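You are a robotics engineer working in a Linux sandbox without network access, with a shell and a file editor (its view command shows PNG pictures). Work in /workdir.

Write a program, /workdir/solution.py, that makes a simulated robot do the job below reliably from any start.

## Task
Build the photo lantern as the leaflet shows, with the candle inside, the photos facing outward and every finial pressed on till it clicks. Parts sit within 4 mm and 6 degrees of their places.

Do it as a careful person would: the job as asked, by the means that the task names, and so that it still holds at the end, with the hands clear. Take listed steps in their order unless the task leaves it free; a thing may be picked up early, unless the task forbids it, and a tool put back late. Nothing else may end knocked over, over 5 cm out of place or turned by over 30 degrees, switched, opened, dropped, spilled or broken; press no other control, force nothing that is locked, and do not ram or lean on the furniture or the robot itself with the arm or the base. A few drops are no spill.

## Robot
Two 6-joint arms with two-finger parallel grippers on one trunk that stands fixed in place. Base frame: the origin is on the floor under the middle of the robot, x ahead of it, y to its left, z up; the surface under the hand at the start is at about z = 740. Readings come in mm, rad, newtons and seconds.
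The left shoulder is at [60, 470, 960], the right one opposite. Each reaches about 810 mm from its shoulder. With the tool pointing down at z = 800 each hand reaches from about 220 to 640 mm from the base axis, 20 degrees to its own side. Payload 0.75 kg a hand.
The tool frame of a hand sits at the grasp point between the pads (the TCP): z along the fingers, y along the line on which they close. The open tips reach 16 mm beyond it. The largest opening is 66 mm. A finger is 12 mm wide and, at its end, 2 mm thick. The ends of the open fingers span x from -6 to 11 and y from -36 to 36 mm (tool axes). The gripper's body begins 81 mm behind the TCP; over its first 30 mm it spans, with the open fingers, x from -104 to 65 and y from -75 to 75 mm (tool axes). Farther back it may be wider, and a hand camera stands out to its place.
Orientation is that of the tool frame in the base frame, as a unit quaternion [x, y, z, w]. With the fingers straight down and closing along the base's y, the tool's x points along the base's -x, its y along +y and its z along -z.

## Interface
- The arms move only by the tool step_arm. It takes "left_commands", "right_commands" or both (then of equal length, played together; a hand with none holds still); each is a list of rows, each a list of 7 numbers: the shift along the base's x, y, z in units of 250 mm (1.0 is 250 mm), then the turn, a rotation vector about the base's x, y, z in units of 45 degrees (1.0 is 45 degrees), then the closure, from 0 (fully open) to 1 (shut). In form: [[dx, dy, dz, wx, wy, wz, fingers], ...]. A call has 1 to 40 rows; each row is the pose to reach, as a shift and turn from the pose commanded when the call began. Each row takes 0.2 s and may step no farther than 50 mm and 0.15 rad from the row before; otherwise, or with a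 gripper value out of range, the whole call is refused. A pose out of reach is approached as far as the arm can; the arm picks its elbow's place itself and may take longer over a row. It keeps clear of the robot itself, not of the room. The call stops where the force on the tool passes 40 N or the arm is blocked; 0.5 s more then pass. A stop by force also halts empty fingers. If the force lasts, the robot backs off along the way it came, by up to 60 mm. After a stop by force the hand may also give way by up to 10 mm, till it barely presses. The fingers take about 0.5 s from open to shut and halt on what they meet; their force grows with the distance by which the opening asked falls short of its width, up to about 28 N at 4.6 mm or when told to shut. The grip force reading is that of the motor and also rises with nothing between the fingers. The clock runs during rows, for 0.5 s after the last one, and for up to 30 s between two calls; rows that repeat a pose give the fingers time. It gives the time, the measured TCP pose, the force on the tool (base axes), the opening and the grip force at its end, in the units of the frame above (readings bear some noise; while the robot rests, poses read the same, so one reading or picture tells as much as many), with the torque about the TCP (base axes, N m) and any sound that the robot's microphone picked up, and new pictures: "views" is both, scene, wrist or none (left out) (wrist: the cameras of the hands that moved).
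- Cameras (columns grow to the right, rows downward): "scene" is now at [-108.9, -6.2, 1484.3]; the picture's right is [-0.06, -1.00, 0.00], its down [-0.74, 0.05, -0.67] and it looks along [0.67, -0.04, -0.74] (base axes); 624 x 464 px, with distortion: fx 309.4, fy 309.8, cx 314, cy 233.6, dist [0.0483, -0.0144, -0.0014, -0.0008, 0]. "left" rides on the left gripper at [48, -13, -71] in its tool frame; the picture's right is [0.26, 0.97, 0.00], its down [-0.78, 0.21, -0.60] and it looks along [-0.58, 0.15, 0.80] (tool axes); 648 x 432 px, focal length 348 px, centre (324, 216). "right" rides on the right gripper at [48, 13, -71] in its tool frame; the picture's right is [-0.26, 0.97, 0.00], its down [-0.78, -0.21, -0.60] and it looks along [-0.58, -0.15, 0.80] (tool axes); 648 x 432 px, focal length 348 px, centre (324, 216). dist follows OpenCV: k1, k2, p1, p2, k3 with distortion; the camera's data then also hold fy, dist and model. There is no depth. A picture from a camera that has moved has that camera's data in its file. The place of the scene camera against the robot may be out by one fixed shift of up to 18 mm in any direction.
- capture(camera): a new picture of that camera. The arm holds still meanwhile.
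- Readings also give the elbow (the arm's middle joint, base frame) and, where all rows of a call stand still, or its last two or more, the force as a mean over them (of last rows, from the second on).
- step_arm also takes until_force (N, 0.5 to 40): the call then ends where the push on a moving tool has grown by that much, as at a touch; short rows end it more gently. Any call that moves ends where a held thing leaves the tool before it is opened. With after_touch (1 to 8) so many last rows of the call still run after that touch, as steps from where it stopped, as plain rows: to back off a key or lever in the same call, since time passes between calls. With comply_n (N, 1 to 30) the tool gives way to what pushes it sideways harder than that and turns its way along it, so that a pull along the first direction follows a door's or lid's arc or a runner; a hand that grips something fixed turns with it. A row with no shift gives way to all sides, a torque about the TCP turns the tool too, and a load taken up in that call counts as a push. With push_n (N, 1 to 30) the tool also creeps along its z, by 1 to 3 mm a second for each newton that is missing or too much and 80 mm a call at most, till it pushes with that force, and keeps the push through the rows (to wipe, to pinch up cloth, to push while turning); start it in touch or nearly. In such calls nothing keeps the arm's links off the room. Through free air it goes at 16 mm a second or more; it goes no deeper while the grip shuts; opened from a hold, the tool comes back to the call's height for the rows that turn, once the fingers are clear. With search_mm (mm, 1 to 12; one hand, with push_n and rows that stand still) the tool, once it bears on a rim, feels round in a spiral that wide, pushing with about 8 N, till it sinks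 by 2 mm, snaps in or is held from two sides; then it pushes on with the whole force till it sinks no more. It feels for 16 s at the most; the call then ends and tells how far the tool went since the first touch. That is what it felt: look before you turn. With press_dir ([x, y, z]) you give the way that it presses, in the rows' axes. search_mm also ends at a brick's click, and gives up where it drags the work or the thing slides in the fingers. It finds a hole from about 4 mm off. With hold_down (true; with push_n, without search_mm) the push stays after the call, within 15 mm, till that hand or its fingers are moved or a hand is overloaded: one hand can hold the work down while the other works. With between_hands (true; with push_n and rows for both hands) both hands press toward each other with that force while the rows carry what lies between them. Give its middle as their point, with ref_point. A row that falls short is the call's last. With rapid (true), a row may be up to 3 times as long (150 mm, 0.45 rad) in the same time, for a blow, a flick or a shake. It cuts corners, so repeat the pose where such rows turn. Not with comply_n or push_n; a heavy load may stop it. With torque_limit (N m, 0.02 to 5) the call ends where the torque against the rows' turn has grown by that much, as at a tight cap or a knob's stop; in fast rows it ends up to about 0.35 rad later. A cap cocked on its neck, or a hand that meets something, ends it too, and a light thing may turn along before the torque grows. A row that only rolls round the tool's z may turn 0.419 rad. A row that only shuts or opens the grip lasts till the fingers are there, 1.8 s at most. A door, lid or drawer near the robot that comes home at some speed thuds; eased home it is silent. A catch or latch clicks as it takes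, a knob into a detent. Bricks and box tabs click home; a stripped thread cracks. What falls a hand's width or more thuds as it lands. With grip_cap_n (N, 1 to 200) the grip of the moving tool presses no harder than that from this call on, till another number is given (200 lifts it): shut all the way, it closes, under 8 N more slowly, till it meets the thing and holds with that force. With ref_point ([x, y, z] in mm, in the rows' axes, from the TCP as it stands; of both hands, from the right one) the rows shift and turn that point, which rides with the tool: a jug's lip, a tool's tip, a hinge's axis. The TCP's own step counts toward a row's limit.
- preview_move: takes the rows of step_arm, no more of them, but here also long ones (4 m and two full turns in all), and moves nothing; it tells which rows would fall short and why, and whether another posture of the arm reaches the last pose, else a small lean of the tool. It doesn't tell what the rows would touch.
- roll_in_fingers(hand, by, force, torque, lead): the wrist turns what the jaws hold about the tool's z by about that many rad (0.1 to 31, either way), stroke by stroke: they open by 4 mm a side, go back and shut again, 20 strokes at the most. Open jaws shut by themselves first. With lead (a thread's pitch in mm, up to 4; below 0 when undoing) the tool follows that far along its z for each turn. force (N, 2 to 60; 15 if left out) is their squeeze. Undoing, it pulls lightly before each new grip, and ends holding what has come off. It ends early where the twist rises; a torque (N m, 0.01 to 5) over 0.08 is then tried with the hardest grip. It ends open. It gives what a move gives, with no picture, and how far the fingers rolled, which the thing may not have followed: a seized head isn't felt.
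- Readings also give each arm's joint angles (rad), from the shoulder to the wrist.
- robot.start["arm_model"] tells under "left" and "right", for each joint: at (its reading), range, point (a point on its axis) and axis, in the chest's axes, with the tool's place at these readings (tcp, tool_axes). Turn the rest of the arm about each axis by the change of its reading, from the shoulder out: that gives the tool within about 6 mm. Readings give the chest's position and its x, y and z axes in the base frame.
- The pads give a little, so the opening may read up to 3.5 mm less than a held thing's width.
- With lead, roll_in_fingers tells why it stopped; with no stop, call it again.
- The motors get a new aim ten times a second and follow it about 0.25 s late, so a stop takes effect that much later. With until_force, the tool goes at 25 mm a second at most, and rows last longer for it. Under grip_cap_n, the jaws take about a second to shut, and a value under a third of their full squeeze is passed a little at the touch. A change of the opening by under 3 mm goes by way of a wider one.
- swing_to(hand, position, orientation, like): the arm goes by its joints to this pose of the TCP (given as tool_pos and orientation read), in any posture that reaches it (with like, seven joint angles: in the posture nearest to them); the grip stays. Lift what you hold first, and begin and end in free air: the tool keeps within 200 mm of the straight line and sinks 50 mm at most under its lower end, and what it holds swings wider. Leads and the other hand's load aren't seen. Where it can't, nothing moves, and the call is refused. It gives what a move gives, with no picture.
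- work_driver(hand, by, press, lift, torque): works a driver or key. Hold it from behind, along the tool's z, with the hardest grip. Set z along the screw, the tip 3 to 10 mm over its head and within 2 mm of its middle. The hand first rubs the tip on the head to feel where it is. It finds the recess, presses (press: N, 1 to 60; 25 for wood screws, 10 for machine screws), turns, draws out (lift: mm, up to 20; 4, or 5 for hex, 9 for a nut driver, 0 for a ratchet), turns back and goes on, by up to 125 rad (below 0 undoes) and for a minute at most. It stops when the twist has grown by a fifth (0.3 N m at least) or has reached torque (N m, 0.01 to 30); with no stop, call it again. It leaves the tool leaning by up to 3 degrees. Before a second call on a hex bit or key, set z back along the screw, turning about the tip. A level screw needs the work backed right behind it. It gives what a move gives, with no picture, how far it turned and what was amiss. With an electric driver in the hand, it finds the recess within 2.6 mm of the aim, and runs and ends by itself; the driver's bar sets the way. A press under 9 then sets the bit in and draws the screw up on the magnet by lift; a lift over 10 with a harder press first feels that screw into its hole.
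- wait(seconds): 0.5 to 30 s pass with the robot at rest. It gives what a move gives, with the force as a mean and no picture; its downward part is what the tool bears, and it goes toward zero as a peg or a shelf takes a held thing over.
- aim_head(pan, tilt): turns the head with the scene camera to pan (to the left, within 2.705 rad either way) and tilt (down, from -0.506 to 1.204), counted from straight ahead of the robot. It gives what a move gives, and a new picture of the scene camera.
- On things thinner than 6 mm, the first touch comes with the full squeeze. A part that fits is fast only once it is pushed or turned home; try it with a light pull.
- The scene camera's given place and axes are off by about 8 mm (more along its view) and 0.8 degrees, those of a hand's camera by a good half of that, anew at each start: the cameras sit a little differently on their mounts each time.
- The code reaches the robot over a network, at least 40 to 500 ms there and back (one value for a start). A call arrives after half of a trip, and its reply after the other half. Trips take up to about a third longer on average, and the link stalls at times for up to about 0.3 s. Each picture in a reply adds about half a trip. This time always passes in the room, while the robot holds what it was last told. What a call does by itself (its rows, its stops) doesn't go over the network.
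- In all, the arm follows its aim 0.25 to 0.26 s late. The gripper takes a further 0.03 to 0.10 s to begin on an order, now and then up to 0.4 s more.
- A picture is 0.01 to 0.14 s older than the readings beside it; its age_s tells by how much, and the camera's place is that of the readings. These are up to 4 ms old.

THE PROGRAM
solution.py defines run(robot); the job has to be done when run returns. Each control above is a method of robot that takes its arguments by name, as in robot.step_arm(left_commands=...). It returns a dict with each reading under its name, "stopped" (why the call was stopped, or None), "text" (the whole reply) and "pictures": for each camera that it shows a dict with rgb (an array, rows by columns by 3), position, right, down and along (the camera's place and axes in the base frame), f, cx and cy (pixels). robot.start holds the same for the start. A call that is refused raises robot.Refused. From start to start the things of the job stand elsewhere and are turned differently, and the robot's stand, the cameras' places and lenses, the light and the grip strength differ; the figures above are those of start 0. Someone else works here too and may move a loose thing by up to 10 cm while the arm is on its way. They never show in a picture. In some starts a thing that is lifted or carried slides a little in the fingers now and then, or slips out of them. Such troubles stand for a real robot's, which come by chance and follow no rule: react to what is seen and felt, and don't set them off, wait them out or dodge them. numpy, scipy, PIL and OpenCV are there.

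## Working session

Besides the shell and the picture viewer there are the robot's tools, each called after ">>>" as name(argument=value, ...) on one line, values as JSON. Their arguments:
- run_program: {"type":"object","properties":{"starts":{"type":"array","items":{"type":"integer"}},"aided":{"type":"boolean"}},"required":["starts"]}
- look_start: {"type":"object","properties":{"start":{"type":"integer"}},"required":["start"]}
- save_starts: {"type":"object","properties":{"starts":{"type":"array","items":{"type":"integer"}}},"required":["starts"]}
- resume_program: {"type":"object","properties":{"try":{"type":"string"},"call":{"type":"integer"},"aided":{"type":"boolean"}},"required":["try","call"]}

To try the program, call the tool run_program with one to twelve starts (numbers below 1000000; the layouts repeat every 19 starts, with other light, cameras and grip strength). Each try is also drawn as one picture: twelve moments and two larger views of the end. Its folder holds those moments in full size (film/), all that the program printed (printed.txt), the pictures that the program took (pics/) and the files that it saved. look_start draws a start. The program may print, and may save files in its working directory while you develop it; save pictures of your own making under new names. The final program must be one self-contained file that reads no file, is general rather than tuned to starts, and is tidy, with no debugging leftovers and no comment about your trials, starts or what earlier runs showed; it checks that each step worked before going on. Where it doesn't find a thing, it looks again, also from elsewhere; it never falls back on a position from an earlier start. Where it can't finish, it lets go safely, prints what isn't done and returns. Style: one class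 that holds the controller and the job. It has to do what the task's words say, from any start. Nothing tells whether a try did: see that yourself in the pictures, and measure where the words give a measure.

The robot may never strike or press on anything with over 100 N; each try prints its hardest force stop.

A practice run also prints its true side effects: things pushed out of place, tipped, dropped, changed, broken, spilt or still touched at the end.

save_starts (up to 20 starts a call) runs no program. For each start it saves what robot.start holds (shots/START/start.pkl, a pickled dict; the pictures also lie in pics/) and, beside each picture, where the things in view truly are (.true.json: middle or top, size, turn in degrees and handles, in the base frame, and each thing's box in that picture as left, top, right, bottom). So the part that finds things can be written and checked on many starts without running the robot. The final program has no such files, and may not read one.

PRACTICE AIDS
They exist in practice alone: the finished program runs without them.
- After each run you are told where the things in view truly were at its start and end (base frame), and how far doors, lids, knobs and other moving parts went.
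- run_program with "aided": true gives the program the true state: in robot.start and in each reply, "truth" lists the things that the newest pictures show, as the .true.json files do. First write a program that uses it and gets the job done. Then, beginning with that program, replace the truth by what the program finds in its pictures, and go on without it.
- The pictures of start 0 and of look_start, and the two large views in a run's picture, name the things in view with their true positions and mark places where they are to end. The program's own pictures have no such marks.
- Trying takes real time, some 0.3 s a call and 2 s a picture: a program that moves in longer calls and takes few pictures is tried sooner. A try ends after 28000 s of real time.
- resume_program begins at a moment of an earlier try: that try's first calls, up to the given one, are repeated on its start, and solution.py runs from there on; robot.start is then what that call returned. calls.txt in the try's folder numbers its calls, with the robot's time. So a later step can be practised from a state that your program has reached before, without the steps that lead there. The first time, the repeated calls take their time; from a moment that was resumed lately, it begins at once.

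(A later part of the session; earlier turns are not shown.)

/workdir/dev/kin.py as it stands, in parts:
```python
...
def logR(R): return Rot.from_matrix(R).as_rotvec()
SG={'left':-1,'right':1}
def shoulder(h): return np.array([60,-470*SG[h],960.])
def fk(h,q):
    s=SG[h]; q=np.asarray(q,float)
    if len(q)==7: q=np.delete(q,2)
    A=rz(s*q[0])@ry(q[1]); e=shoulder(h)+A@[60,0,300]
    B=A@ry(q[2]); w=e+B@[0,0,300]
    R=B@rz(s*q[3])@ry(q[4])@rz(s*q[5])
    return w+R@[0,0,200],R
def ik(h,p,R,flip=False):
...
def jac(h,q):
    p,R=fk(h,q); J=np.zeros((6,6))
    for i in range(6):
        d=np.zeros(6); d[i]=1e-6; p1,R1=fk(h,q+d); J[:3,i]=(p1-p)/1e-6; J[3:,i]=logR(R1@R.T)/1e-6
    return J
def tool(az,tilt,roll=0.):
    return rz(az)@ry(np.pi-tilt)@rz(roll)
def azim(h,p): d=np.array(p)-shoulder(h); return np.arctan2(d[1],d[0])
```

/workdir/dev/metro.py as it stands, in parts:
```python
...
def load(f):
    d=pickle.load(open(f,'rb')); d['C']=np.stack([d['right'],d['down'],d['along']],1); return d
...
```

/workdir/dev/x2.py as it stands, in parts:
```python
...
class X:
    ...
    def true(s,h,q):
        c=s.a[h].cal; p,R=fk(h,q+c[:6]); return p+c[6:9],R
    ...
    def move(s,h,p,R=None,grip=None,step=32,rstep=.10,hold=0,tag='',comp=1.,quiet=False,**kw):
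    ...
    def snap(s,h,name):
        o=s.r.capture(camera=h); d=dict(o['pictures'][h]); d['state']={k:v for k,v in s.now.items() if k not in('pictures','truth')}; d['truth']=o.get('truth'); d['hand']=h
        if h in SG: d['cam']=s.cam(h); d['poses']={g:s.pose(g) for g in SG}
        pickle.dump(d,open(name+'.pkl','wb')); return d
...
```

```bash
cd /workdir && cat dev/metro.py && ls start0/pics shots/0 shots/0/pics && cat shots/0/pics/*scene.true.json | head -150
```

```text
import sys; sys.path.insert(0,'/workdir/dev')
from kin import *
import pickle,cv2
from scipy.optimize import least_squares
K=np.array([[348,0,324],[0,348,216],[0,0,1.]])
def load(f):
    d=pickle.load(open(f,'rb')); d['C']=np.stack([d['right'],d['down'],d['along']],1); return d
def proj(C,c,P):
    q=(np.asarray(P)-c)@C; return q[...,:2]/q[...,2:]*348+[324,216]
def plate(dims):
    # returns points, outward(dark side) dirs, label
    Ro,Rh,rh,sl,sw,rc=dims
    P=[];N=[];Lb=[]
    for k in range(6):
        a=np.pi/3*k; e=np.array([np.cos(a),np.sin(a),0]); n=np.array([np.cos(a+np.pi/6),np.sin(a+np.pi/6),0]); t=np.array([-n[1],n[0],0])
        for s in np.linspace(-46,46,16): P.append(n*Ro*np.cos(np.pi/6)+t*s); N.append(n); Lb.append(0)
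        for b in np.arange(12)*np.pi/6:
            u=np.array([np.cos(b),np.sin(b),0]); P.append(e*Rh+u*rh); N.append(-u); Lb.append(1)
        for s in np.linspace(-29,29,12):
            for g in (1,-1): P.append(n*(Rh*np.cos(np.pi/6)+g*sw/2)+t*s); N.append(-g*n); Lb.append(2)
        for g in (1,-1):
            for o in (-.7,0,.7): P.append(n*(Rh*np.cos(np.pi/6)+o)+t*g*sl/2); N.append(-g*t); Lb.append(3)
    if rc>0:
        for b in np.arange(36)*np.pi/18:
            u=np.array([np.cos(b),np.sin(b),0]); P.append(u*rc); N.append(-u); Lb.append(4)
    return np.array(P),np.array(N),np.array(Lb)
def pc(q): return q[...,:2]/q[...,2:]*348+[324,216]
def measure(g,uv,n,r,minG=4):
    o=np.arange(-r,r+.01,.5)
    m=(uv[:,None]+n[:,None]*o[None,:,None]).astype(np.float32)
    pr=cv2.remap(g,m[...,0]-.5,m[...,1]-.5,cv2.INTER_CUBIC,borderValue=np.nan)
    d=pr[:,:-2]-pr[:,2:]
    d=np.nan_to_num(d,nan=0); i=np.clip(d.argmax(1),1,d.shape[1]-2); k=np.arange(len(i))
    a,b,c=d[k,i-1],d[k,i],d[k,i+1]
    ok=(b>minG)&(b>=a)&(b>=c)
    off=o[i+1]+.5*np.clip(.5*(a-c)/np.minimum(a-2*b+c,-1e-6),-1,1)
    return off,ok,b
def edges(R,t,P,N):
    T=np.cross(N,[0,0,1.]); q=P@R.T+t; uv=pc(q); tt=pc(q+.1*T@R.T)-uv; nn=pc(q+.1*N@R.T)-uv
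    n=np.stack([tt[:,1],-tt[:,0]],1); n/=np.linalg.norm(n,axis=1,keepdims=True); n*=np.sign((n*nn).sum(1))[:,None]
    return uv,n
def fit(g,R,t,dims,rs=(12,8,5,3,2,2)):
    P,N,Lb=plate(dims)
    for r in rs:
        uv,n=edges(R,t,P,N); off,ok,b=measure(g,uv,n,r); tg=uv+n*off[:,None]
        f=lambda x:((pc(P[ok]@(rv(x[:3])@R).T+t+x[3:])-tg[ok])*n[ok]).sum(1)
        x=least_squares(f,np.zeros(6),loss='cauchy',f_scale=max(.3,r/6),x_scale=[.01]*3+[1]*3).x
        R=rv(x[:3])@R; t=t+x[3:]
    return R,t,(tg,n,ok),f(x)
def coarse(g,R,t,dims,rng=50):
    P,N,Lb=plate(dims); gb=cv2.GaussianBlur(g,(0,0),1.5); gx=cv2.Sobel(gb,cv2.CV_32F,1,0); gy=cv2.Sobel(gb,cv2.CV_32F,0,1)
    m=np.hypot(gx,gy)+30; gx/=m; gy/=m; best=(-1,)
    gx=np.pad(gx,200); gy=np.pad(gy,200)
    for sc in (.92,.96,1,1.04,1.08):
      for a in np.radians([-6,-4,-2,0,2,4,6]):
        uv,n=edges(R@rz(a),t*sc,P,N); S=0
        for (u,v),(nx,ny) in zip(np.round(uv).astype(int)+200,n):
            if rng<=u<1048-rng-1 and rng<=v<832-rng-1: S=S-nx*gx[v-rng:v+rng+1,u-rng:u+rng+1]-ny*gy[v-rng:v+rng+1,u-rng:u+rng+1]
        j=np.unravel_index(S.argmax(),S.shape)
        if S[j]>best[0]: best=(S[j],sc,a,j[1]-rng,j[0]-rng)
    _,sc,a,du,dv=best; t=t*sc; t2=t+np.array([du,dv,0])*t[2]/348
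    w=rv(np.cross(t,t2)/np.linalg.norm(t)/np.linalg.norm(t2))
    return w@R@rz(a),w@t
shots/0:
pics
start.pkl

shots/0/pics:
000_left.json
000_left.png
000_left.true.json
000_right.json
000_right.png
000_right.true.json
000_scene.json
000_scene.png
000_scene.true.json

start0/pics:
000_left.json
000_left.png
000_right.json
000_right.png
000_scene.json
000_scene.png
{"time_s": 0.0, "things": [{"name": "lantern base", "centre": [532.0, -58.0, 752.0], "size": [200.0, 173.0, 24.0], "yaw": 34.0, "tilt": 0, "foot_top_z": [740.0, 763.0], "box": [286, 214, 349, 261]}, {"name": "lantern pillar", "centre": [536.0, 367.0, 813.0], "size": [12.0, 12.0, 133.0], "yaw": -91.0, "tilt": 0, "foot_top_z": [746.0, 879.0], "box": [168, 211, 183, 240]}, {"name": "lantern pillar", "centre": [535.0, 323.0, 813.0], "size": [12.0, 12.0, 133.0], "yaw": -91.0, "tilt": 0, "foot_top_z": [746.0, 879.0], "box": [184, 210, 198, 239]}, {"name": "lantern pillar", "centre": [535.0, 279.0, 813.0], "size": [12.0, 12.0, 133.0], "yaw": -91.0, "tilt": 0, "foot_top_z": [746.0, 879.0], "box": [199, 210, 212, 238]}, {"name": "lantern pillar", "centre": [534.0, 235.0, 813.0], "size": [12.0, 12.0, 133.0], "yaw": -91.0, "tilt": 0, "foot_top_z": [746.0, 879.0], "box": [216, 210, 227, 238]}, {"name": "lantern pillar", "centre": [533.0, 191.0, 813.0], "size": [12.0, 12.0, 133.0], "yaw": -91.0, "tilt": 0, "foot_top_z": [746.0, 879.0], "box": [231, 211, 241, 238]}, {"name": "lantern pillar", "centre": [532.0, 147.0, 813.0], "size": [12.0, 12.0, 133.0], "yaw": -91.0, "tilt": 0, "foot_top_z": [746.0, 879.0]}, {"name": "battery candle", "centre": [322.0, -192.0, 774.0], "size": [41.0, 41.0, 68.0], "yaw": 43.0, "tilt": 0, "foot_top_z": [740.0, 808.0], "box": [364, 277, 381, 299]}, {"name": "lantern top", "centre": [376.0, 290.0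, 753.0], "size": [200.0, 173.0, 26.0], "yaw": -101.0, "tilt": 0, "foot_top_z": [740.0, 766.0], "box": [164, 258, 234, 315]}, {"name": "blue photo slide", "centre": [502.0, -346.0, 809.0], "size": [64.0, 8.0, 127.0], "yaw": -99.0, "tilt": 2, "foot_top_z": [746.0, 873.0], "box": [399, 211, 429, 238]}, {"name": "orange photo slide", "centre": [520.0, -257.0, 809.0], "size": [64.0, 8.0, 127.0], "yaw": -99.0, "tilt": 2, "foot_top_z": [746.0, 873.0], "box": [370, 207, 397, 235]}, {"name": "green photo slide", "centre": [562.0, -446.0, 809.0], "size": [64.0, 8.0, 127.0], "yaw": -99.0, "tilt": 2, "foot_top_z": [746.0, 873.0], "box": [427, 196, 455, 222]}, {"name": "blue photo slide", "centre": [594.0, -269.0, 809.0], "size": [64.0, 8.0, 127.0], "yaw": -99.0, "tilt": 2, "foot_top_z": [746.0, 873.0], "box": [370, 191, 395, 218]}, {"name": "orange photo slide", "centre": [488.0, -434.0, 809.0], "size": [64.0, 8.0, 127.0], "yaw": -99.0, "tilt": 2, "foot_top_z": [746.0, 873.0], "box": [428, 213, 461, 240]}, {"name": "green photo slide", "centre": [580.0, -358.0, 809.0], "size": [64.0, 8.0, 127.0], "yaw": -99.0, "tilt": 2, "foot_top_z": [746.0, 873.0], "box": [397, 192, 424, 220]}, {"name": "gold finial", "centre": [312.0, -328.0, 752.0], "size": [18.0, 18.0, 25.0], "yaw": -51.0, "tilt": 0, "foot_top_z": [740.0, 765.0], "box": [416, 288, 424, 296]}]}
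```

View /workdir/start0/pics/000_scene.png

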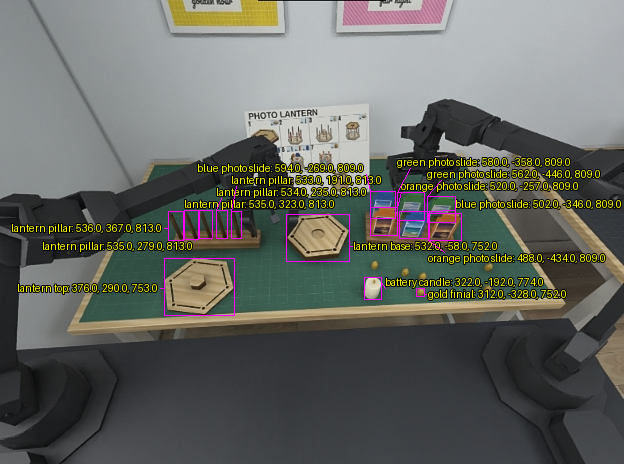

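```bash
cd /workdir && cat dev/mont.py; ls runs/004_start10 runs/008_start10 runs/006_start10 tmp; cat runs/008_start10/printed.txt | head -80
```

```text
import sys,pickle,cv2,numpy as np
def mont(fs,out='/workdir/tmp/a.png',cols=3,sc=1.0,rot=True):
    ims=[]
    for f in fs:
        im=pickle.load(open(f,'rb'))['rgb'][:,:,::-1] if f.endswith('pkl') else cv2.imread(f)
        if rot and im.shape[0]==432: im=cv2.rotate(im,cv2.ROTATE_180)
        im=cv2.resize(im,(int(648*sc),int(432*sc)),interpolation=cv2.INTER_AREA if sc<1 else cv2.INTER_CUBIC)
        cv2.putText(im,f.split('/')[-1][:-4],(5,18),0,.6,(0,255,255),2); ims.append(im)
    while len(ims)%cols: ims.append(np.zeros_like(ims[0]))
    cv2.imwrite(out,np.vstack([np.hstack(ims[i:i+cols]) for i in range(0,len(ims),cols)]))
if __name__=='__main__': mont(sys.argv[3:],cols=int(sys.argv[1]),sc=float(sys.argv[2]))
runs/004_start10:
base0.pkl
base1.pkl
base2.pkl
base3.pkl
base4.pkl
base5.pkl
base6.pkl
base7.pkl
calls.txt
cand0.pkl
film
film.png
fin0.pkl
fin1.pkl
fingL0.3.pkl
fingL0.6.pkl
fingL0.8.pkl
fingL0.pkl
fingL1.0.pkl
fingR0.3.pkl
fingR0.6.pkl
fingR0.8.pkl
fingR0.pkl
fingR1.0.pkl
log.pkl
pics
pil0.pkl
pil1.pkl
pil2.pkl
printed.txt
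sl0.pkl
sl1.pkl
sl2.pkl
sl3.pkl
sl4.pkl
solution.py
top0.pkl
top1.pkl
top2.pkl
top3.pkl
top4.pkl
top5.pkl

runs/006_start10:
calls.txt
film
film.png
p0.pkl
p1.pkl
p2.pkl
p3.pkl
p4.pkl
p5.pkl
p6.pkl
pics
printed.txt
solution.py

runs/008_start10:
a12.pkl
a72.pkl
b12.pkl
b72.pkl
c12.pkl
c72.pkl
calls.txt
film
film.png
log.pkl
pics
printed.txt
s0.pkl
s1.pkl
s2.pkl
s3.pkl
s4.pkl
s5.pkl
s6.pkl
solution.py

tmp:
Dleft.pkl
Dright.pkl
a.png
m1.py
m2.py
m3.py
m4.py
m5.py
ov.py
ov0.png
ov1.png
ov2.png
ov3.png
 right [ 330. -400. 1000.] err [1.99 0.36 5.69] [ 0.15 -0.64  0.19] F [5.7, 3.2, 2.1] op 66.0 None t 2.0
pre left [578. 228. 905.] err [-3.88  2.89 -4.85] [-0.57  1.64 -0.13] F [-9.4, 4.5, 0.5] op 30.1 None t 5.5
pre left [578. 228. 905.] err [1.79 1.24 1.23] [-0.07 -0.03 -0.21] F [-8.8, 5.1, -1.0] op 30.1 None t 6.7
pre left [578. 228. 905.] err [ 1.9  -0.41 -0.95] [-0.23 -0.35 -0.21] F [7.7, -3.6, 0.8] op 30.1 None t 8.1
at left [578. 228. 845.] err [-1.74  0.09  0.05] [-0.05  0.28  0.27] F [0.3, -0.4, 3.7] op 30.1 None t 10.1
at left [578. 228. 845.] err [-1.21 -0.35 -2.45] [ 0.13  0.22 -0.16] F [-9.2, 3.7, 3.1] op 30.1 None t 11.3
grip left 10.8 32.5 [577.5  228.04 842.93]
lift left [578. 228. 890.] err [-0.24  0.51 -7.36] [0.13 0.52 0.33] F [1.3, 0.1, -5.5] op 10.8 None t 15.2
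lift left [578. 228. 990.] err [ 2.83 -2.52  0.84] [-0.18  0.09  0.05] F [1.5, -1.3, -4.7] op 10.8 None t 17.1
 left [457.21  -4.95 993.5 ] err [-1.8  -3.13  6.52] [-0.45 -0.35 -0.08] F [-11.0, 14.7, -5.0] op 10.8 None t 19.9
over left [457.21  -4.95 875.43] err [-1.75  0.29  3.83] [-0.43 -0.29 -0.29] F [0.0, -0.5, 2.8] op 10.8 None t 21.8
over left [457.21  -4.95 865.43] err [-0.59  1.62 -1.73] [ 0.14  0.07 -0.13] F [-3.7, 5.4, 2.4] op 10.8 None t 23.1
over left [457.21  -4.95 865.43] err [ 0.19  1.33 -3.11] [0.29 0.15 0.02] F [-9.1, 12.1, 0.0] op 10.8 None t 24.3
over left [457.21  -4.95 865.43] err [-0.33  0.18 -3.06] [0.13 0.38 0.11] F [-1.8, 2.0, -2.5] op 10.8 None t 25.6
over left [457.21  -4.95 865.43] err [ 0.06  0.35 -4.53] [0.03 0.15 0.11] F [10.2, -12.0, -1.3] op 10.8 None t 26.9
   >> ["left joints allow a turn about the tool's z of: [2.967, -2.967]", 'the left tool went since the first touch: [-4.3, 3.7, -2.8]']
[ -1.62   0.66 -21.67] [-3.1, 5.4, 9.9] 47.8
grip left 26.7 0.0 [450.71   0.57 822.78]
 left [450.71   0.57 922.78] err [ -3.86   1.16 -19.85] [ 1.05  1.67 -0.16] F [1.0, -2.6, -5.6] op 26.7 None t 53.2
pre left [585. 272. 905.] err [0.95 1.28 8.41] [-0.03 -0.72 -0.13] F [-9.8, 4.2, -0.7] op 29.7 None t 56.5
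pre left [585. 272. 905.] err [-0.23 -2.7   1.45] [ 0.02 -0.11 -0.12] F [-1.1, 0.9, 2.1] op 29.7 None t 58.0
pre left [585. 272. 905.] err [-0.89 -2.75 -0.36] [-0.1  -0.2  -0.11] F [0.9, -1.0, 2.9] op 29.7 None t 59.3
at left [585. 272. 845.] err [-2.28 -0.53  0.73] [-0.1   0.21  0.22] F [0.7, 0.3, 2.8] op 29.7 None t 61.2
at left [585. 272. 845.] err [-1.69  1.58 -2.69] [ 0.3   0.09 -0.16] F [-8.9, 3.5, 2.2] op 29.7 None t 62.5
grip left 10.6 33.4 [584.02 273.52 841.84]
lift left [585. 272. 890.] err [ 0.72  0.   -4.63] [ 0.23  0.53 -0.31] F [1.9, 0.8, -5.9] op 10.6 None t 66.2
lift left [585. 272. 990.] err [ 5.69 -1.04  2.99] [ 0.01 -0.62  0.45] F [1.4, 0.1, -4.4] op 10.6 None t 68.2
 left [402.34  55.99 993.5 ] err [-0.52 -0.75  8.06] [-0.5  -0.42  0.06] F [-6.7, 8.0, -2.3] op 10.6 None t 71.2
over left [402.34  55.99 874.34] err [-0.33  1.84  5.07] [-0.44 -0.19  0.39] F [-0.8, -1.4, 3.0] op 10.6 None t 73.0
over left [402.34  55.99 864.34] err [ 0.63  0.87 -0.84] [-0.15  0.01  0.49] F [-1.5, 0.6, 3.1] op 10.6 None t 74.4
over left [402.34  55.99 864.34] err [-1.24  1.86 -3.54] [ 0.42  0.48 -0.2 ] F [-6.0, 8.2, 0.8] op 10.6 None t 75.7
over left [402.34  55.99 864.34] err [ 0.17  0.04 -1.27] [ 0.21  0.03 -0.28] F [-0.5, 2.9, -3.7] op 10.6 None t 76.9
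over left [402.34  55.99 864.34] err [-0.01  0.04 -2.54] [ 0.14 -0.19 -0.22] F [7.6, -8.8, -2.4] op 10.6 None t 78.2
   >> ["left joints allow a turn about the tool's z of: [2.967, -2.967]", 'the left tool went since the first touch: [-2.2, 0.2, -3.5]']
[ 0.2  -3.24 -4.28] [5.3, -2.7, 11.7] 97.6
grip left 26.6 0.0 [392.12  53.24 843.67]
 left [392.12  53.24 943.67] err [ -1.21   0.62 -15.45] [ 1.22  0.85 -0.01] F [0.8, -1.3, -5.4] op 26.6 None t 103.0
 left [ 330.  400. 1000.] err [-0.3  -1.78 12.33] [ 0.26 -0.99  0.43] F [6.1, -3.3, 1.3] op 26.6 None t 106.5
spre right [ 439. -318.  920.] err [-1.69 -1.65 -4.79] [-0.23  0.7  -0.  ] F [-8.1, -4.4, -1.9] op 66.0 None t 108.7
sat right [ 461. -318.  872.] err [-0.19  2.23  2.01] [-0.27 -0.17  0.12] F [-9.0, -2.6, 7.5] op 66.0 None t 111.5
sat right [ 461. -318.  872.] err [ 1.93  0.5  -1.74] [ 0.5  -0.26 -0.34] F [0.8, 2.4, 3.5] op 66.0 None t 112.8
sat right [ 461. -318.  872.] err [ 0.48 -1.34 -3.11] [-0.12  0.2  -0.08] F [8.4, 2.8, -3.6] op 66.0 None t 114.0
sat right [ 461. -318.  872.] err [-1.99 -2.21 -2.2 ] [-0.35  0.65 -0.11] F [5.0, 0.9, -4.4] op 66.0 None t 115.3
grip right 62.8 33.0 [ 459.02 -319.5   870.51]
lift right [ 461. -318.  930.] err [-0.83  1.09 -2.15] [ 0.12  0.49 -0.37] F [-0.8, -0.1, -6.2] op 62.8 None t 121.0
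lift right [ 461. -318. 1020.] err [1.65 2.24 0.81] [ 0.22 -0.01  0.3 ] F [-0.5, 1.0, -5.8] op 62.8 None t 123.7
lift right [ 430. -100. 1040.] err [3.03 1.34 0.26] [0.6  1.77 0.3 ] F [-6.9, -5.6, -3.0] op 62.8 None t 127.3
 left [370.82 -47.33 996.63] err [ 1.51  2.88 -7.81] [0.28 0.32 0.22] F [-6.1, 13.7, -2.8] op 26.6 None t 132.1
lift right [ 430. -100. 1040.] err [ 16.98 -16.74   2.12] [-1.14 -0.92 -1.41] F [7.1, -4.3, 6.1] op 62.8 None t 135.4
real 177.46561646461487
```

```bash
cd /workdir && python dev/mont.py 3 0.9 runs/004_start10/{base0,top0,fin0,sl0,sl2,pil0,cand0,fingR0,fingL1.0}.pkl && cp tmp/a.png tmp/b.png && python dev/mont.py 3 0.9 runs/008_start10/{a12,b12,c12,a72,b72,s0,s2,s4,s6}.pkl
```

```text
(no output)
```

View /workdir/tmp/b.png

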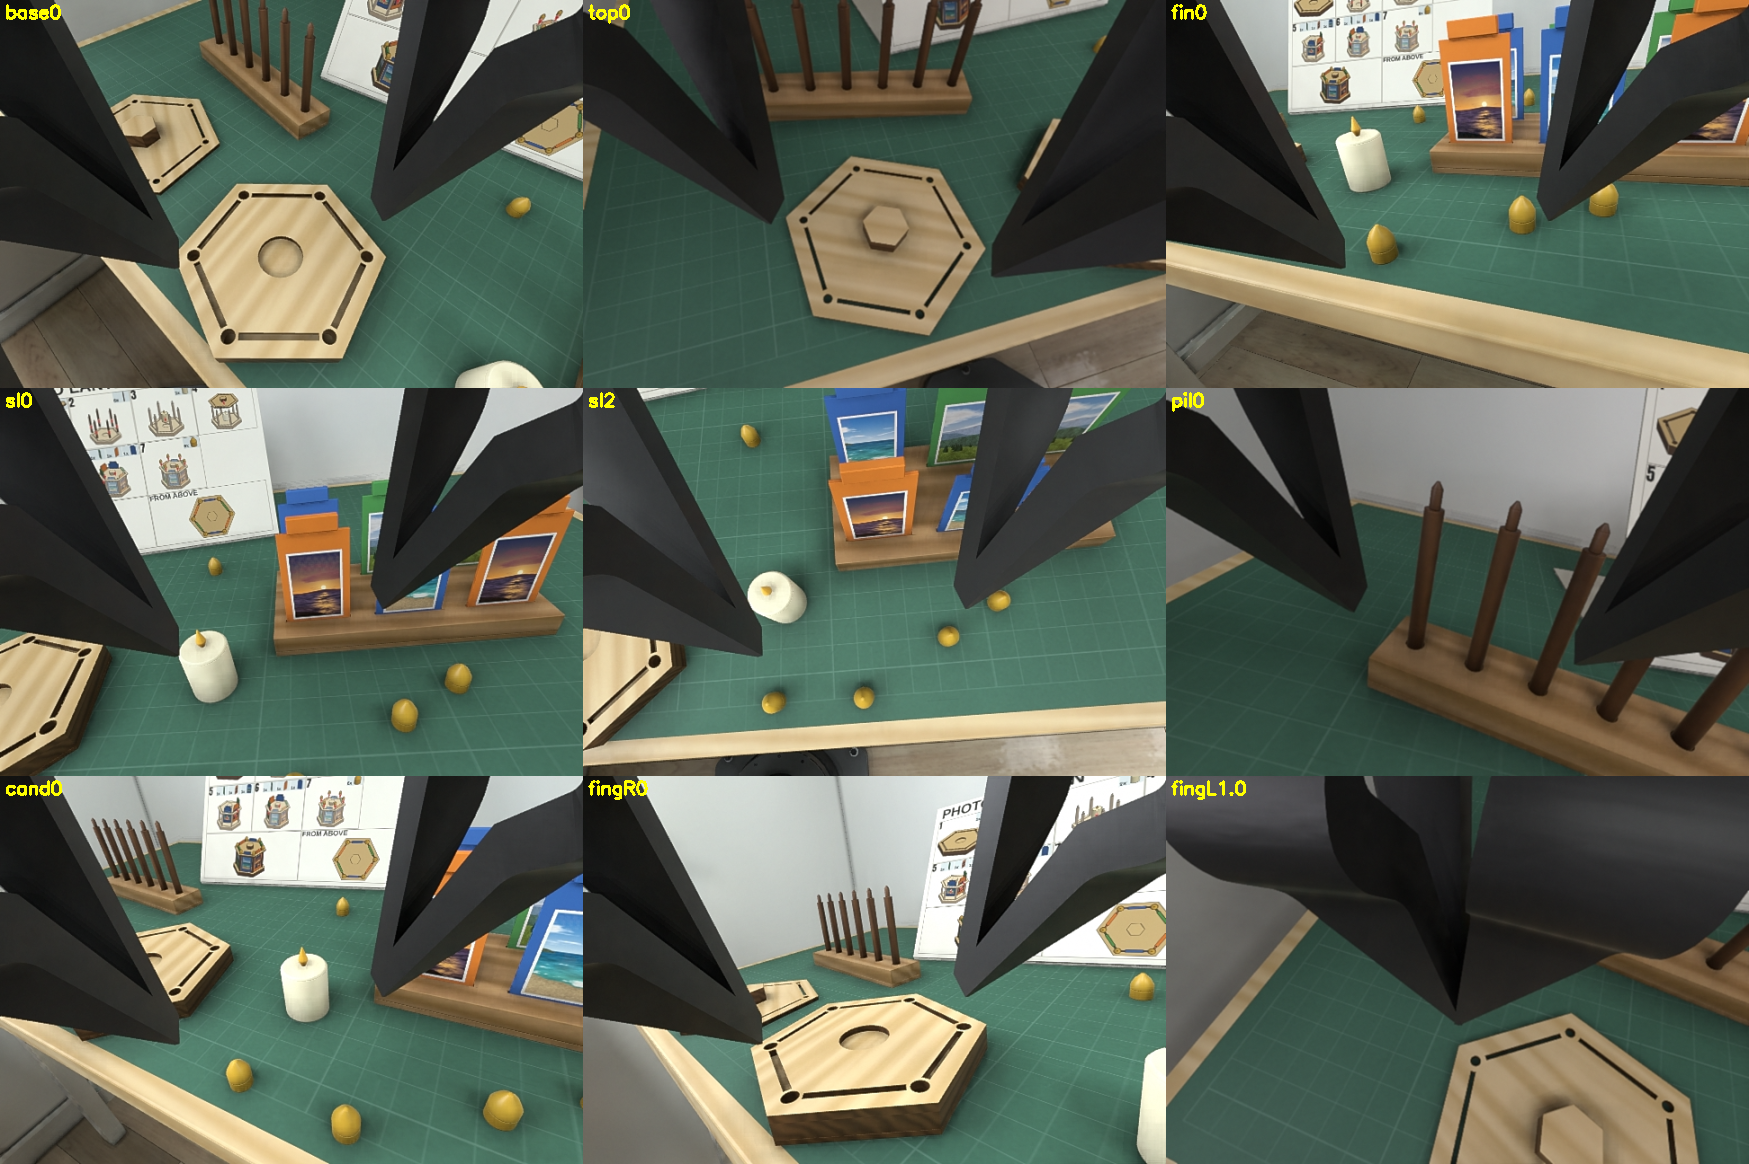

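View /workdir/tmp/a.png

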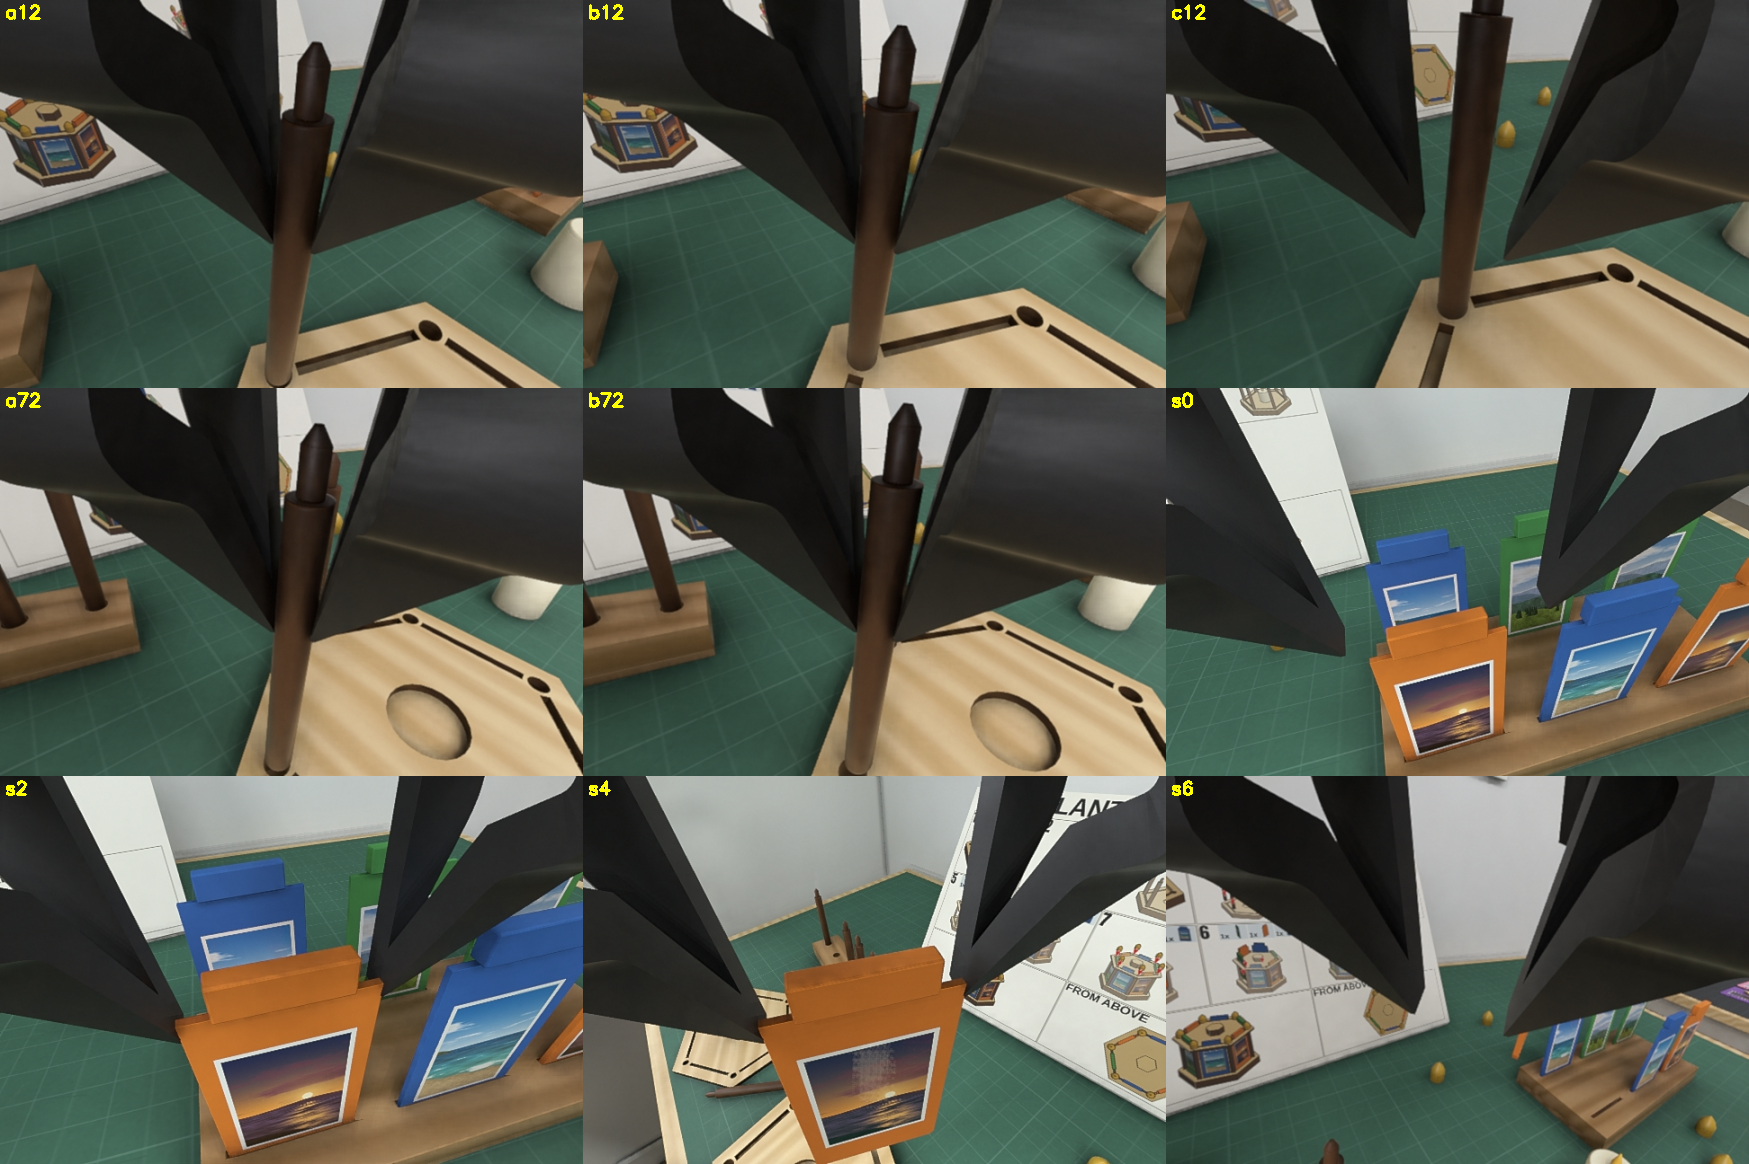

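```bash
cd /workdir && tail -45 runs/009_start10/solution.py; ls runs/009_start10 runs/007_start3; python - <<'E'
import pickle,sys
sys.path.insert(0,'dev')
from kin import *
d=pickle.load(open('runs/008_start10/a12.pkl','rb'))
for k,v in d.items():
    if k not in('rgb','truth','poses','cam'): print(k,str(v)[:900])
E
```

```text
            if 'reach' in k or 'sound' in k or 'felt' in k or 'search' in k: print('!!',k,s.now[k])
        if not quiet: print(tag,h,p,'err',p1-p,np.degrees(logR(R1@R.T)),'F',s.now[h+'_contact_force'],'op',s.now[h+'_opening'],s.now['stopped'],'t',s.now['clock'])
        return s.now
    def settle(s,h,p,R=None,tol=.4,n=4,**kw):
        for i in range(n):
            if s.move(h,p,R,**kw) is None: return
            if np.linalg.norm(s.pose(h)[0]-p)<tol: break
    def fingers(s,h,g,**kw):
        s.a[h].grip=g; s.now=s.r.step_arm(**{h+'_commands':[[0,0,0,0,0,0,float(g)]]*2},**kw)
        print('grip',h,s.now[h+'_opening'],s.now[h+'_gripper_force'],s.pose(h)[0])
    def snap(s,h,name):
        o=s.r.capture(camera=h); d=dict(o['pictures'][h]); d['state']={k:v for k,v in s.now.items() if k not in('pictures','truth')}; d['truth']=o.get('truth'); d['hand']=h
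        if h in SG: d['cam']=s.cam(h); d['poses']={g:s.pose(g) for g in SG}
        pickle.dump(d,open(name+'.pkl','wb')); return d
    def view(s,h,target,dist,az,tilt,roll=0,px=(324,120)):
        R=tool(az,np.radians(tilt),np.radians(roll)); c,C=s.cam(h,(np.zeros(3),R))
        d=C@np.array([(px[0]-324)/348,(px[1]-216)/348,1]); d/=np.linalg.norm(d)
        return np.array(target)-d*dist-c,R
    def save(s): pickle.dump(s.log,open('log.pkl','wb'))
def cal10(x):
    x.a['left'].cal=np.r_[np.radians([-1.35,.1,.1,3.46,3.86,3.42]),10.4,2.3,1,np.radians([-.15,.53,-.08]),-.1,1.9,3.6]
    x.a['right'].cal=np.r_[np.radians([.98,0,.1,-1.27,.08,-1.22]),3.5,-1,1.3,np.radians([.12,-.23,.02]),6.3,-1.9,-.3]
CAL_left=[-0.02119, -0.002, 0.00161, 0.06531, 0.0662, 0.06035, 11.37742, 3.59382, 0.44392, -0.00143, 0.00882, -0.00137, -0.065, 1.8065, 3.80169]
CAL_right=[0.01373, 0.00081, 0.00215, -0.0248, 0.0019, -0.02412, 3.35272, -0.43233, 1.57727, 0.00244, -0.0036, 0.0003, 6.54946, -2.19245, -0.90584]
def run(robot):
    x=X(robot); t0=time.time(); log=[]
    for h in SG:
        p=np.array([450,-130*SG[h],960],float)
        x.move(h,p,tool(azim(h,p),np.radians(20)),grip=1)
    Q={h:x.q(h)+x.a[h].u for h in SG}
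    def go(j,ds,tag):
        rows={}
        for h in SG:
            p0,R0=fk(h,Q[h]); rr=[]
            for d in ds:
                p1,R1=fk(h,Q[h]+np.eye(6)[j]*d*1e-3); rr.append([float(v) for v in np.r_[(p1-p0)/250,logR(R1@R0.T)/(np.pi/4),1]])
            Q[h]=Q[h]+np.eye(6)[j]*ds[-1]*1e-3; rows[h+'_commands']=rr
        x.now=robot.step_arm(**rows)
        log.append(dict(j=j,ds=ds,tag=tag,Q={h:Q[h].copy() for h in SG},state={k:v for k,v in x.now.items() if k not in('pictures','truth')}))
    for j,play in ((0,4),(1,11),(2,7),(3,4),(4,3)):
        go(j,[30],'big')
        for i in range(14): go(j,[.7],'ramp')
        go(j,[-play],'centre')
        for a in (1,1.3,1.6,2,2.5,-1,-1.3,-1.6,-2,-2.5,2,-2): go(j,[a*play,0],'pulse')
    pickle.dump(log,open('id.pkl','wb')); print('real',time.time()-t0)
runs/007_start3:
calls.txt
film
film.png
id.pkl
pics
printed.txt
solution.py

runs/009_start10:
calls.txt
film
film.png
id.pkl
pics
printed.txt
solution.py
position [396.8  29.7 909.8]
right [ 0.666   0.7457 -0.0195]
down [ 0.3783 -0.3152  0.8703]
along [ 0.643  -0.5869 -0.4921]
f 348.0
cx 324.0
cy 216.0
age_s 0.037
state {'stopped': None, 'text': "clock: 26.9\nleft_tool_pos: [451.4, -20.1, 865.1]\nleft_orientation: [0.462, 0.862, -0.058, 0.199]\nleft_contact_force: [10.2, -12.0, -1.3]\nleft_moment: [0.15, 0.11, -0.05]\nleft_opening: 10.8\nleft_gripper_force: 33.0\nleft_joint angles: [0.915, 0.803, 0.0, 1.03, -0.072, 0.895, -0.038]\nleft_elbow: [217.6, 265.4, 1125.7]\nright_tool_pos: [327.0, -399.9, 1003.2]\nright_orientation: [0.021, 0.994, 0.013, 0.103]\nright_contact_force: [2.6, 1.6, 0.8]\nright_moment: [0.06, 0.0, -0.06]\nright_opening: 66.0\nright_gripper_force: 0.1\nright_joint angles: [0.283, -0.387, 0.0, 2.164, -0.04, 1.161, 0.337]\nright_elbow: [4.4, -486.6, 1259.7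]\nleft joints allow a turn about the tool's z of: [2.967, -2.967]\nchest position: [0.0, 0.1, 959.9]\nchest axes: [[1.0, 0.0, 0.0], [0.0, 1.0, 0.0], [0.0, 0.0, 1.0]]\nhead pan, tilt: [-0.08, 0.857]", 'clock': 26.9, 'left_tool_pos': [4
hand left
```

```bash
cd /workdir && python - <<'E'
import json,sys,glob
sys.path.insert(0,'dev')
from kin import *
np.set_printoptions(linewidth=200,suppress=True,precision=0)
for s in range(19):
    T={}
    for f in glob.glob(f'shots/{s}/pics/*.true.json'):
        for t in json.load(open(f))['things']: T[(t['name'],tuple(t['centre']))]=t
    T=list(T.values())
    out=[]
    for t in T:
        if 'slide' in t['name']:
            c=np.array(t['centre']); yaw=np.radians(t['yaw']); best=None
            for tau in range(0,70,5):
                R=tool(yaw+np.pi,np.radians(tau)); w=np.array([c[0],c[1],900])-200*R[:,2]
                if np.linalg.norm(w-shoulder('right'))<595: best=tau;break
            out.append(best)
    g=lambda n:[tuple(int(v) for v in t['centre'][:2]) for t in T if n in t['name']]
    print(s,'base',g('base'),'top',g('top'),'candle',g('candle'),'slide tau',out,'fin',g('finial'))
E
```

```text
0 base [(532, -58)] top [(376, 290)] candle [(322, -192)] slide tau [0, 0, 0, 0, 0, 0] fin [(312, -328)]
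1 base [(536, 90)] top [(397, 496)] candle [(465, 274)] slide tau [0, 0, 0, 20, 0, 0] fin [(301, -199)]
2 base [(518, 11)] top [(329, 273)] candle [(592, 309)] slide tau [0, 0, 0, 0, 0, 0] fin [(355, -68)]
3 base [(442, -51)] top [(362, 345)] candle [(368, 95)] slide tau [0, 0, 0, 0, 0, 0] fin [(512, 153)]
4 base [(435, 55)] top [(325, 428)] candle [(592, 211)] slide tau [0, 0, 0, 0, 0, 0] fin [(593, -163)]
5 base [(513, 171)] top [(442, 547)] candle [(685, 292)] slide tau [0, 20, 0, 45, 0, 20] fin [(654, -218)]
6 base [(505, 38)] top [(408, 422)] candle [(315, 216)] slide tau [0, 0, 0, 0, 0, 0] fin [(319, 68)]
7 base [(522, -64)] top [(365, 277)] candle [(302, -115)] slide tau [0, 0, 0, 0, 0, 0] fin [(380, -552)]
8 base [(375, 106)] top [(392, 335)] candle [(542, 113)] slide tau [0, 0, 0, 35, 0, 10] fin [(338, -154)]
9 base [(548, -6)] top [(400, 401)] candle [(331, -42)] slide tau [0, 0, 0, 0, 0, 0] fin [(373, 88)]
10 base [(377, -22)] top [(388, 232)] candle [(401, -218)] slide tau [0, 0, 0, 0, 0, 0] fin [(354, -376)]
11 base [(433, -59)] top [(413, 342)] candle [(295, -107)] slide tau [0, 0, 0, 0, 0, 0] fin [(321, -524)]
12 base [(482, 14)] top [(368, 397)] candle [(641, -30)] slide tau [0, 0, 0, 0, 0, 0] fin [(432, 152)]
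13 base [(446, 71)] top [(366, 470)] candle [(615, -1)] slide tau [0, 0, 0, 5, 0, 0] fin [(403, -396)]
14 base [(497, 148)] top [(360, 431)] candle [(299, 100)] slide tau [0, 0, 0, 5, 0, 0] fin [(504, -308)]
15 base [(417, 92)] top [(380, 414)] candle [(334, 252)] slide tau [0, 0, 0, 0, 0, 0] fin [(590, 45)]
16 base [(425, 100)] top [(394, 430)] candle [(624, 79)] slide tau [0, 0, 0, 0, 0, 0] fin [(636, -93)]
17 base [(469, 68)] top [(348, 346)] candle [(315, 49)] slide tau [0, 0, 0, 0, 0, 0] fin [(311, -219)]
18 base [(472, 83)] top [(362, 460)] candle [(356, 276)] slide tau [0, 0, 0, 0, 0, 0] fin [(445, 246)]
```

```bash
cd /workdir && python - <<'E'
import pickle,sys
sys.path.insert(0,'dev')
from kin import *
np.set_printoptions(linewidth=220,suppress=True,precision=2)
for run in ('009_start10','009_start7'):
  L=pickle.load(open(f'runs/{run}/id.pkl','rb'))
  for h in SG:
    U=[];T=[];J=[]
    for e in L:
        st=e['state']; p=np.array(st[h+'_tool_pos']); R=Rot.from_quat(st[h+'_orientation']).as_matrix(); q=ik(h,p,R)
        Jm=jac(h,q); Jm[:3]/=1000
        U.append((e['Q'][h]-q)*1000); T.append(Jm.T@np.r_[st[h+'_contact_force'],st[h+'_moment']]); J.append(e['j'])
    U=np.array(U);T=np.array(T);J=np.array(J)
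    for j in range(5):
        m=J==j
        k,b=np.polyfit(U[m,j],T[m,j],1); r=T[m,j]-k*U[m,j]-b
        print(run,h,j,'k Nm/rad %.0f'%(k*1000),'b %.2f'%b,'res %.3f'%r.std(),'u range',U[m,j].min().round(1),U[m,j].max().round(1),'T range',T[m,j].min().round(2),T[m,j].max().round(2))
    if run=='009_start10' and h=='left':
        for j in range(5):
            m=J==j; print(U[m,j]); print(T[m,j])
E
```

```text
009_start10 left 0 k Nm/rad -48 b 0.01 res 0.255 u range -1.7 8.3 T range -0.68 0.32
009_start10 left 1 k Nm/rad -80 b -0.22 res 0.442 u range -14.1 8.9 T range -1.36 1.19
009_start10 left 2 k Nm/rad -227 b 0.46 res 1.006 u range -3.9 12.0 T range -2.4 2.6
009_start10 left 3 k Nm/rad 0 b -0.08 res 0.099 u range -4.6 6.5 T range -0.34 0.16
009_start10 left 4 k Nm/rad -182 b -0.16 res 0.415 u range -5.1 4.7 T range -0.91 1.15
[ 4.08  4.65  5.54  6.08  5.92  6.47  7.4   8.28  7.87  7.46  7.7   6.52  7.26  8.07  6.79  2.78  1.62  2.43  1.47  1.32 -1.72 -1.57  1.71  3.34  4.81  8.23  1.96  3.64]
[-0.6  -0.1  -0.44 -0.64 -0.33 -0.2  -0.24 -0.24 -0.52 -0.04 -0.03 -0.64 -0.68  0.06 -0.57 -0.24  0.19  0.05  0.06  0.32 -0.06 -0.17  0.19  0.26 -0.07 -0.56 -0.22 -0.38]
[  8.94   4.67   5.27   5.77   6.52   6.11   6.15   0.6    0.94   1.32   2.02   3.96   4.56   5.16   5.67  -5.32  -5.79  -6.93  -6.74 -11.62 -14.06 -12.66 -12.12  -8.7   -8.72  -4.35 -12.15  -6.71]
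[-1.36 -0.47 -0.93 -0.24 -1.18 -1.07 -0.52  0.76 -0.   -0.87 -0.52 -0.22 -0.21 -0.29 -0.91  0.21 -0.16  1.15  1.03  0.7   1.02  0.45  1.19  0.33  0.36 -0.73  0.43 -0.15]
[ 5.18  4.43  3.71  3.89  1.7   1.84  1.65  3.06  4.1   4.8   5.12  5.82  6.15  7.74  8.09 -0.8   1.62  4.03 -3.88 -3.76 -3.2   4.44 12.01 11.44  6.26 10.81  2.16 10.69]
[-1.55 -2.15 -1.33 -1.11 -2.4  -1.43 -0.85  1.33 -0.88 -0.74 -0.16 -0.42 -1.84 -1.32 -0.66  1.76  1.24 -0.17  2.01  2.6   1.08  0.02 -1.25 -1.62 -2.29 -1.55  1.21 -1.63]
[ 5.6   2.97  3.69  4.43  5.1   5.79  6.53 -4.56 -3.83 -3.14 -3.32 -2.62 -1.93 -1.25 -0.55 -4.52 -4.52 -2.48 -2.48 -2.41 -2.41 -1.59 -2.44  3.87  2.76  4.34 -2.94 -2.96]
[ 0.06 -0.13 -0.09 -0.16 -0.12 -0.06 -0.06 -0.02  0.03  0.01 -0.03 -0.22 -0.34 -0.06 -0.21 -0.14 -0.12 -0.03 -0.12 -0.11 -0.11 -0.17 -0.04 -0.17  0.16 -0.12 -0.02  0.07]
[-1.22 -2.98 -2.57 -2.43 -2.11 -1.41 -0.43  0.83  3.73  1.75  2.89  3.59  4.73  3.08  3.93  1.05  1.2   1.61  1.81 -1.82 -4.13 -4.3  -4.85 -5.14 -0.76 -0.35 -0.35 -2.93]
[ 1.15  0.57  0.65  0.27 -0.58 -0.91 -0.66 -0.54 -0.75 -0.69 -0.58 -0.49 -0.85 -0.58 -0.63 -0.66 -0.48 -0.13 -0.8   0.39  0.54  0.99  0.76  1.04  0.01  0.09 -0.83  0.5 ]
009_start10 right 0 k Nm/rad -38 b 0.03 res 0.221 u range -0.9 7.1 T range -0.63 0.26
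009_start10 right 1 k Nm/rad -95 b -0.73 res 0.437 u range -13.3 7.6 T range -1.95 0.92
009_start10 right 2 k Nm/rad -371 b 4.49 res 1.371 u range 7.4 19.7 T range -3.12 3.56
009_start10 right 3 k Nm/rad -24 b -0.12 res 0.104 u range -9.0 4.0 T range -0.27 0.24
009_start10 right 4 k Nm/rad -129 b 0.13 res 0.314 u range -9.4 9.6 T range -1.59 1.59
009_start7 left 0 k Nm/rad -102 b 0.81 res 0.246 u range 5.6 13.0 T range -0.67 0.73
009_start7 left 1 k Nm/rad -77 b -0.34 res 0.552 u range -17.1 6.6 T range -1.95 1.26
009_start7 left 2 k Nm/rad -82 b 0.34 res 1.948 u range -0.2 9.3 T range -2.36 3.32
009_start7 left 3 k Nm/rad -16 b -0.05 res 0.081 u range -7.8 6.6 T range -0.18 0.16
009_start7 left 4 k Nm/rad -110 b -0.22 res 0.512 u range -15.4 7.3 T range -1.39 1.78
009_start7 right 0 k Nm/rad -63 b 0.10 res 0.245 u range -1.2 7.7 T range -0.69 0.43
009_start7 right 1 k Nm/rad -127 b -0.66 res 0.431 u range -14.5 7.4 T range -1.96 1.45
009_start7 right 2 k Nm/rad -331 b 3.16 res 1.293 u range 5.0 18.2 T range -3.06 2.5
009_start7 right 3 k Nm/rad -10 b -0.13 res 0.100 u range -13.5 2.7 T range -0.3 0.16
009_start7 right 4 k Nm/rad -132 b -0.37 res 0.449 u range -9.5 9.4 T range -1.79 1.36
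```

```bash
cd /workdir && cat dev/kin.py dev/x2.py > solution.py && cat >> solution.py <<'E'
def run(robot):
    x=X(robot); t0=time.time(); log=[]
    print(robot.start['arm_model']['right'])
    for h in SG:
        p=np.array([520,-170*SG[h],980],float)
        x.move(h,p,tool(azim(h,p),np.radians(15)),grip=1)
    Q={h:x.q(h)+x.a[h].u for h in SG}; B={h:x.q(h) for h in SG}
    play=np.array([4,11,7,0,0,0.])
    def go(ds,tag):
        rows={}
        for h in SG:
            p0,R0=fk(h,Q[h]); rr=[]
            for d in ds:
                q=Q[h].copy(); q[:3]=B[h][:3]+d[:3]*1e-3
                p1,R1=fk(h,q); rr.append([float(v) for v in np.r_[(p1-p0)/250,logR(R1@R0.T)/(np.pi/4),1]])
            Q[h]=q; rows[h+'_commands']=rr
        x.now=robot.step_arm(**rows)
        log.append(dict(tag=tag,e={h:(x.q(h)-B[h])*1e3 for h in SG}))
    for i in range(8): go([-play-15,-play-15,play],'step15')
    for i in range(8): go([-play-5,-play-5,play],'step5')
    for i in range(8): go([-play-15,-play-15,play-10,play-6,play-3,play-1,play],'ease')
    for i in range(8): go([play*a*(-1)**k for k,a in enumerate((3,2.6,2.2,1.9,1.7,1.5,1.3,1.15,1,.85,.7,.5,0))],'dither')
    for i in range(8): go([play+15,play+15,-play],'-step15')
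    for i in range(8): go([play+40,play+40,play+40,-play],'-step40')
    pickle.dump(log,open('id.pkl','wb')); print('real',time.time()-t0)
    x.move('left',[330,60,1000],tool(-1.57,np.radians(50)),grip=0)
    x.move('right',[400,-250,1000],tool(0.,np.radians(0)),grip=0)
    x.snap('left','h0')
    x.move('right',[400,-250,1000],tool(1.57,np.radians(0)),grip=.85)
    x.snap('left','h1')
    x.move('right',[400,-250,1000],tool(-1.57,np.radians(0)),grip=.85)
    x.snap('left','h2')
E
```

```text
(no output)
```

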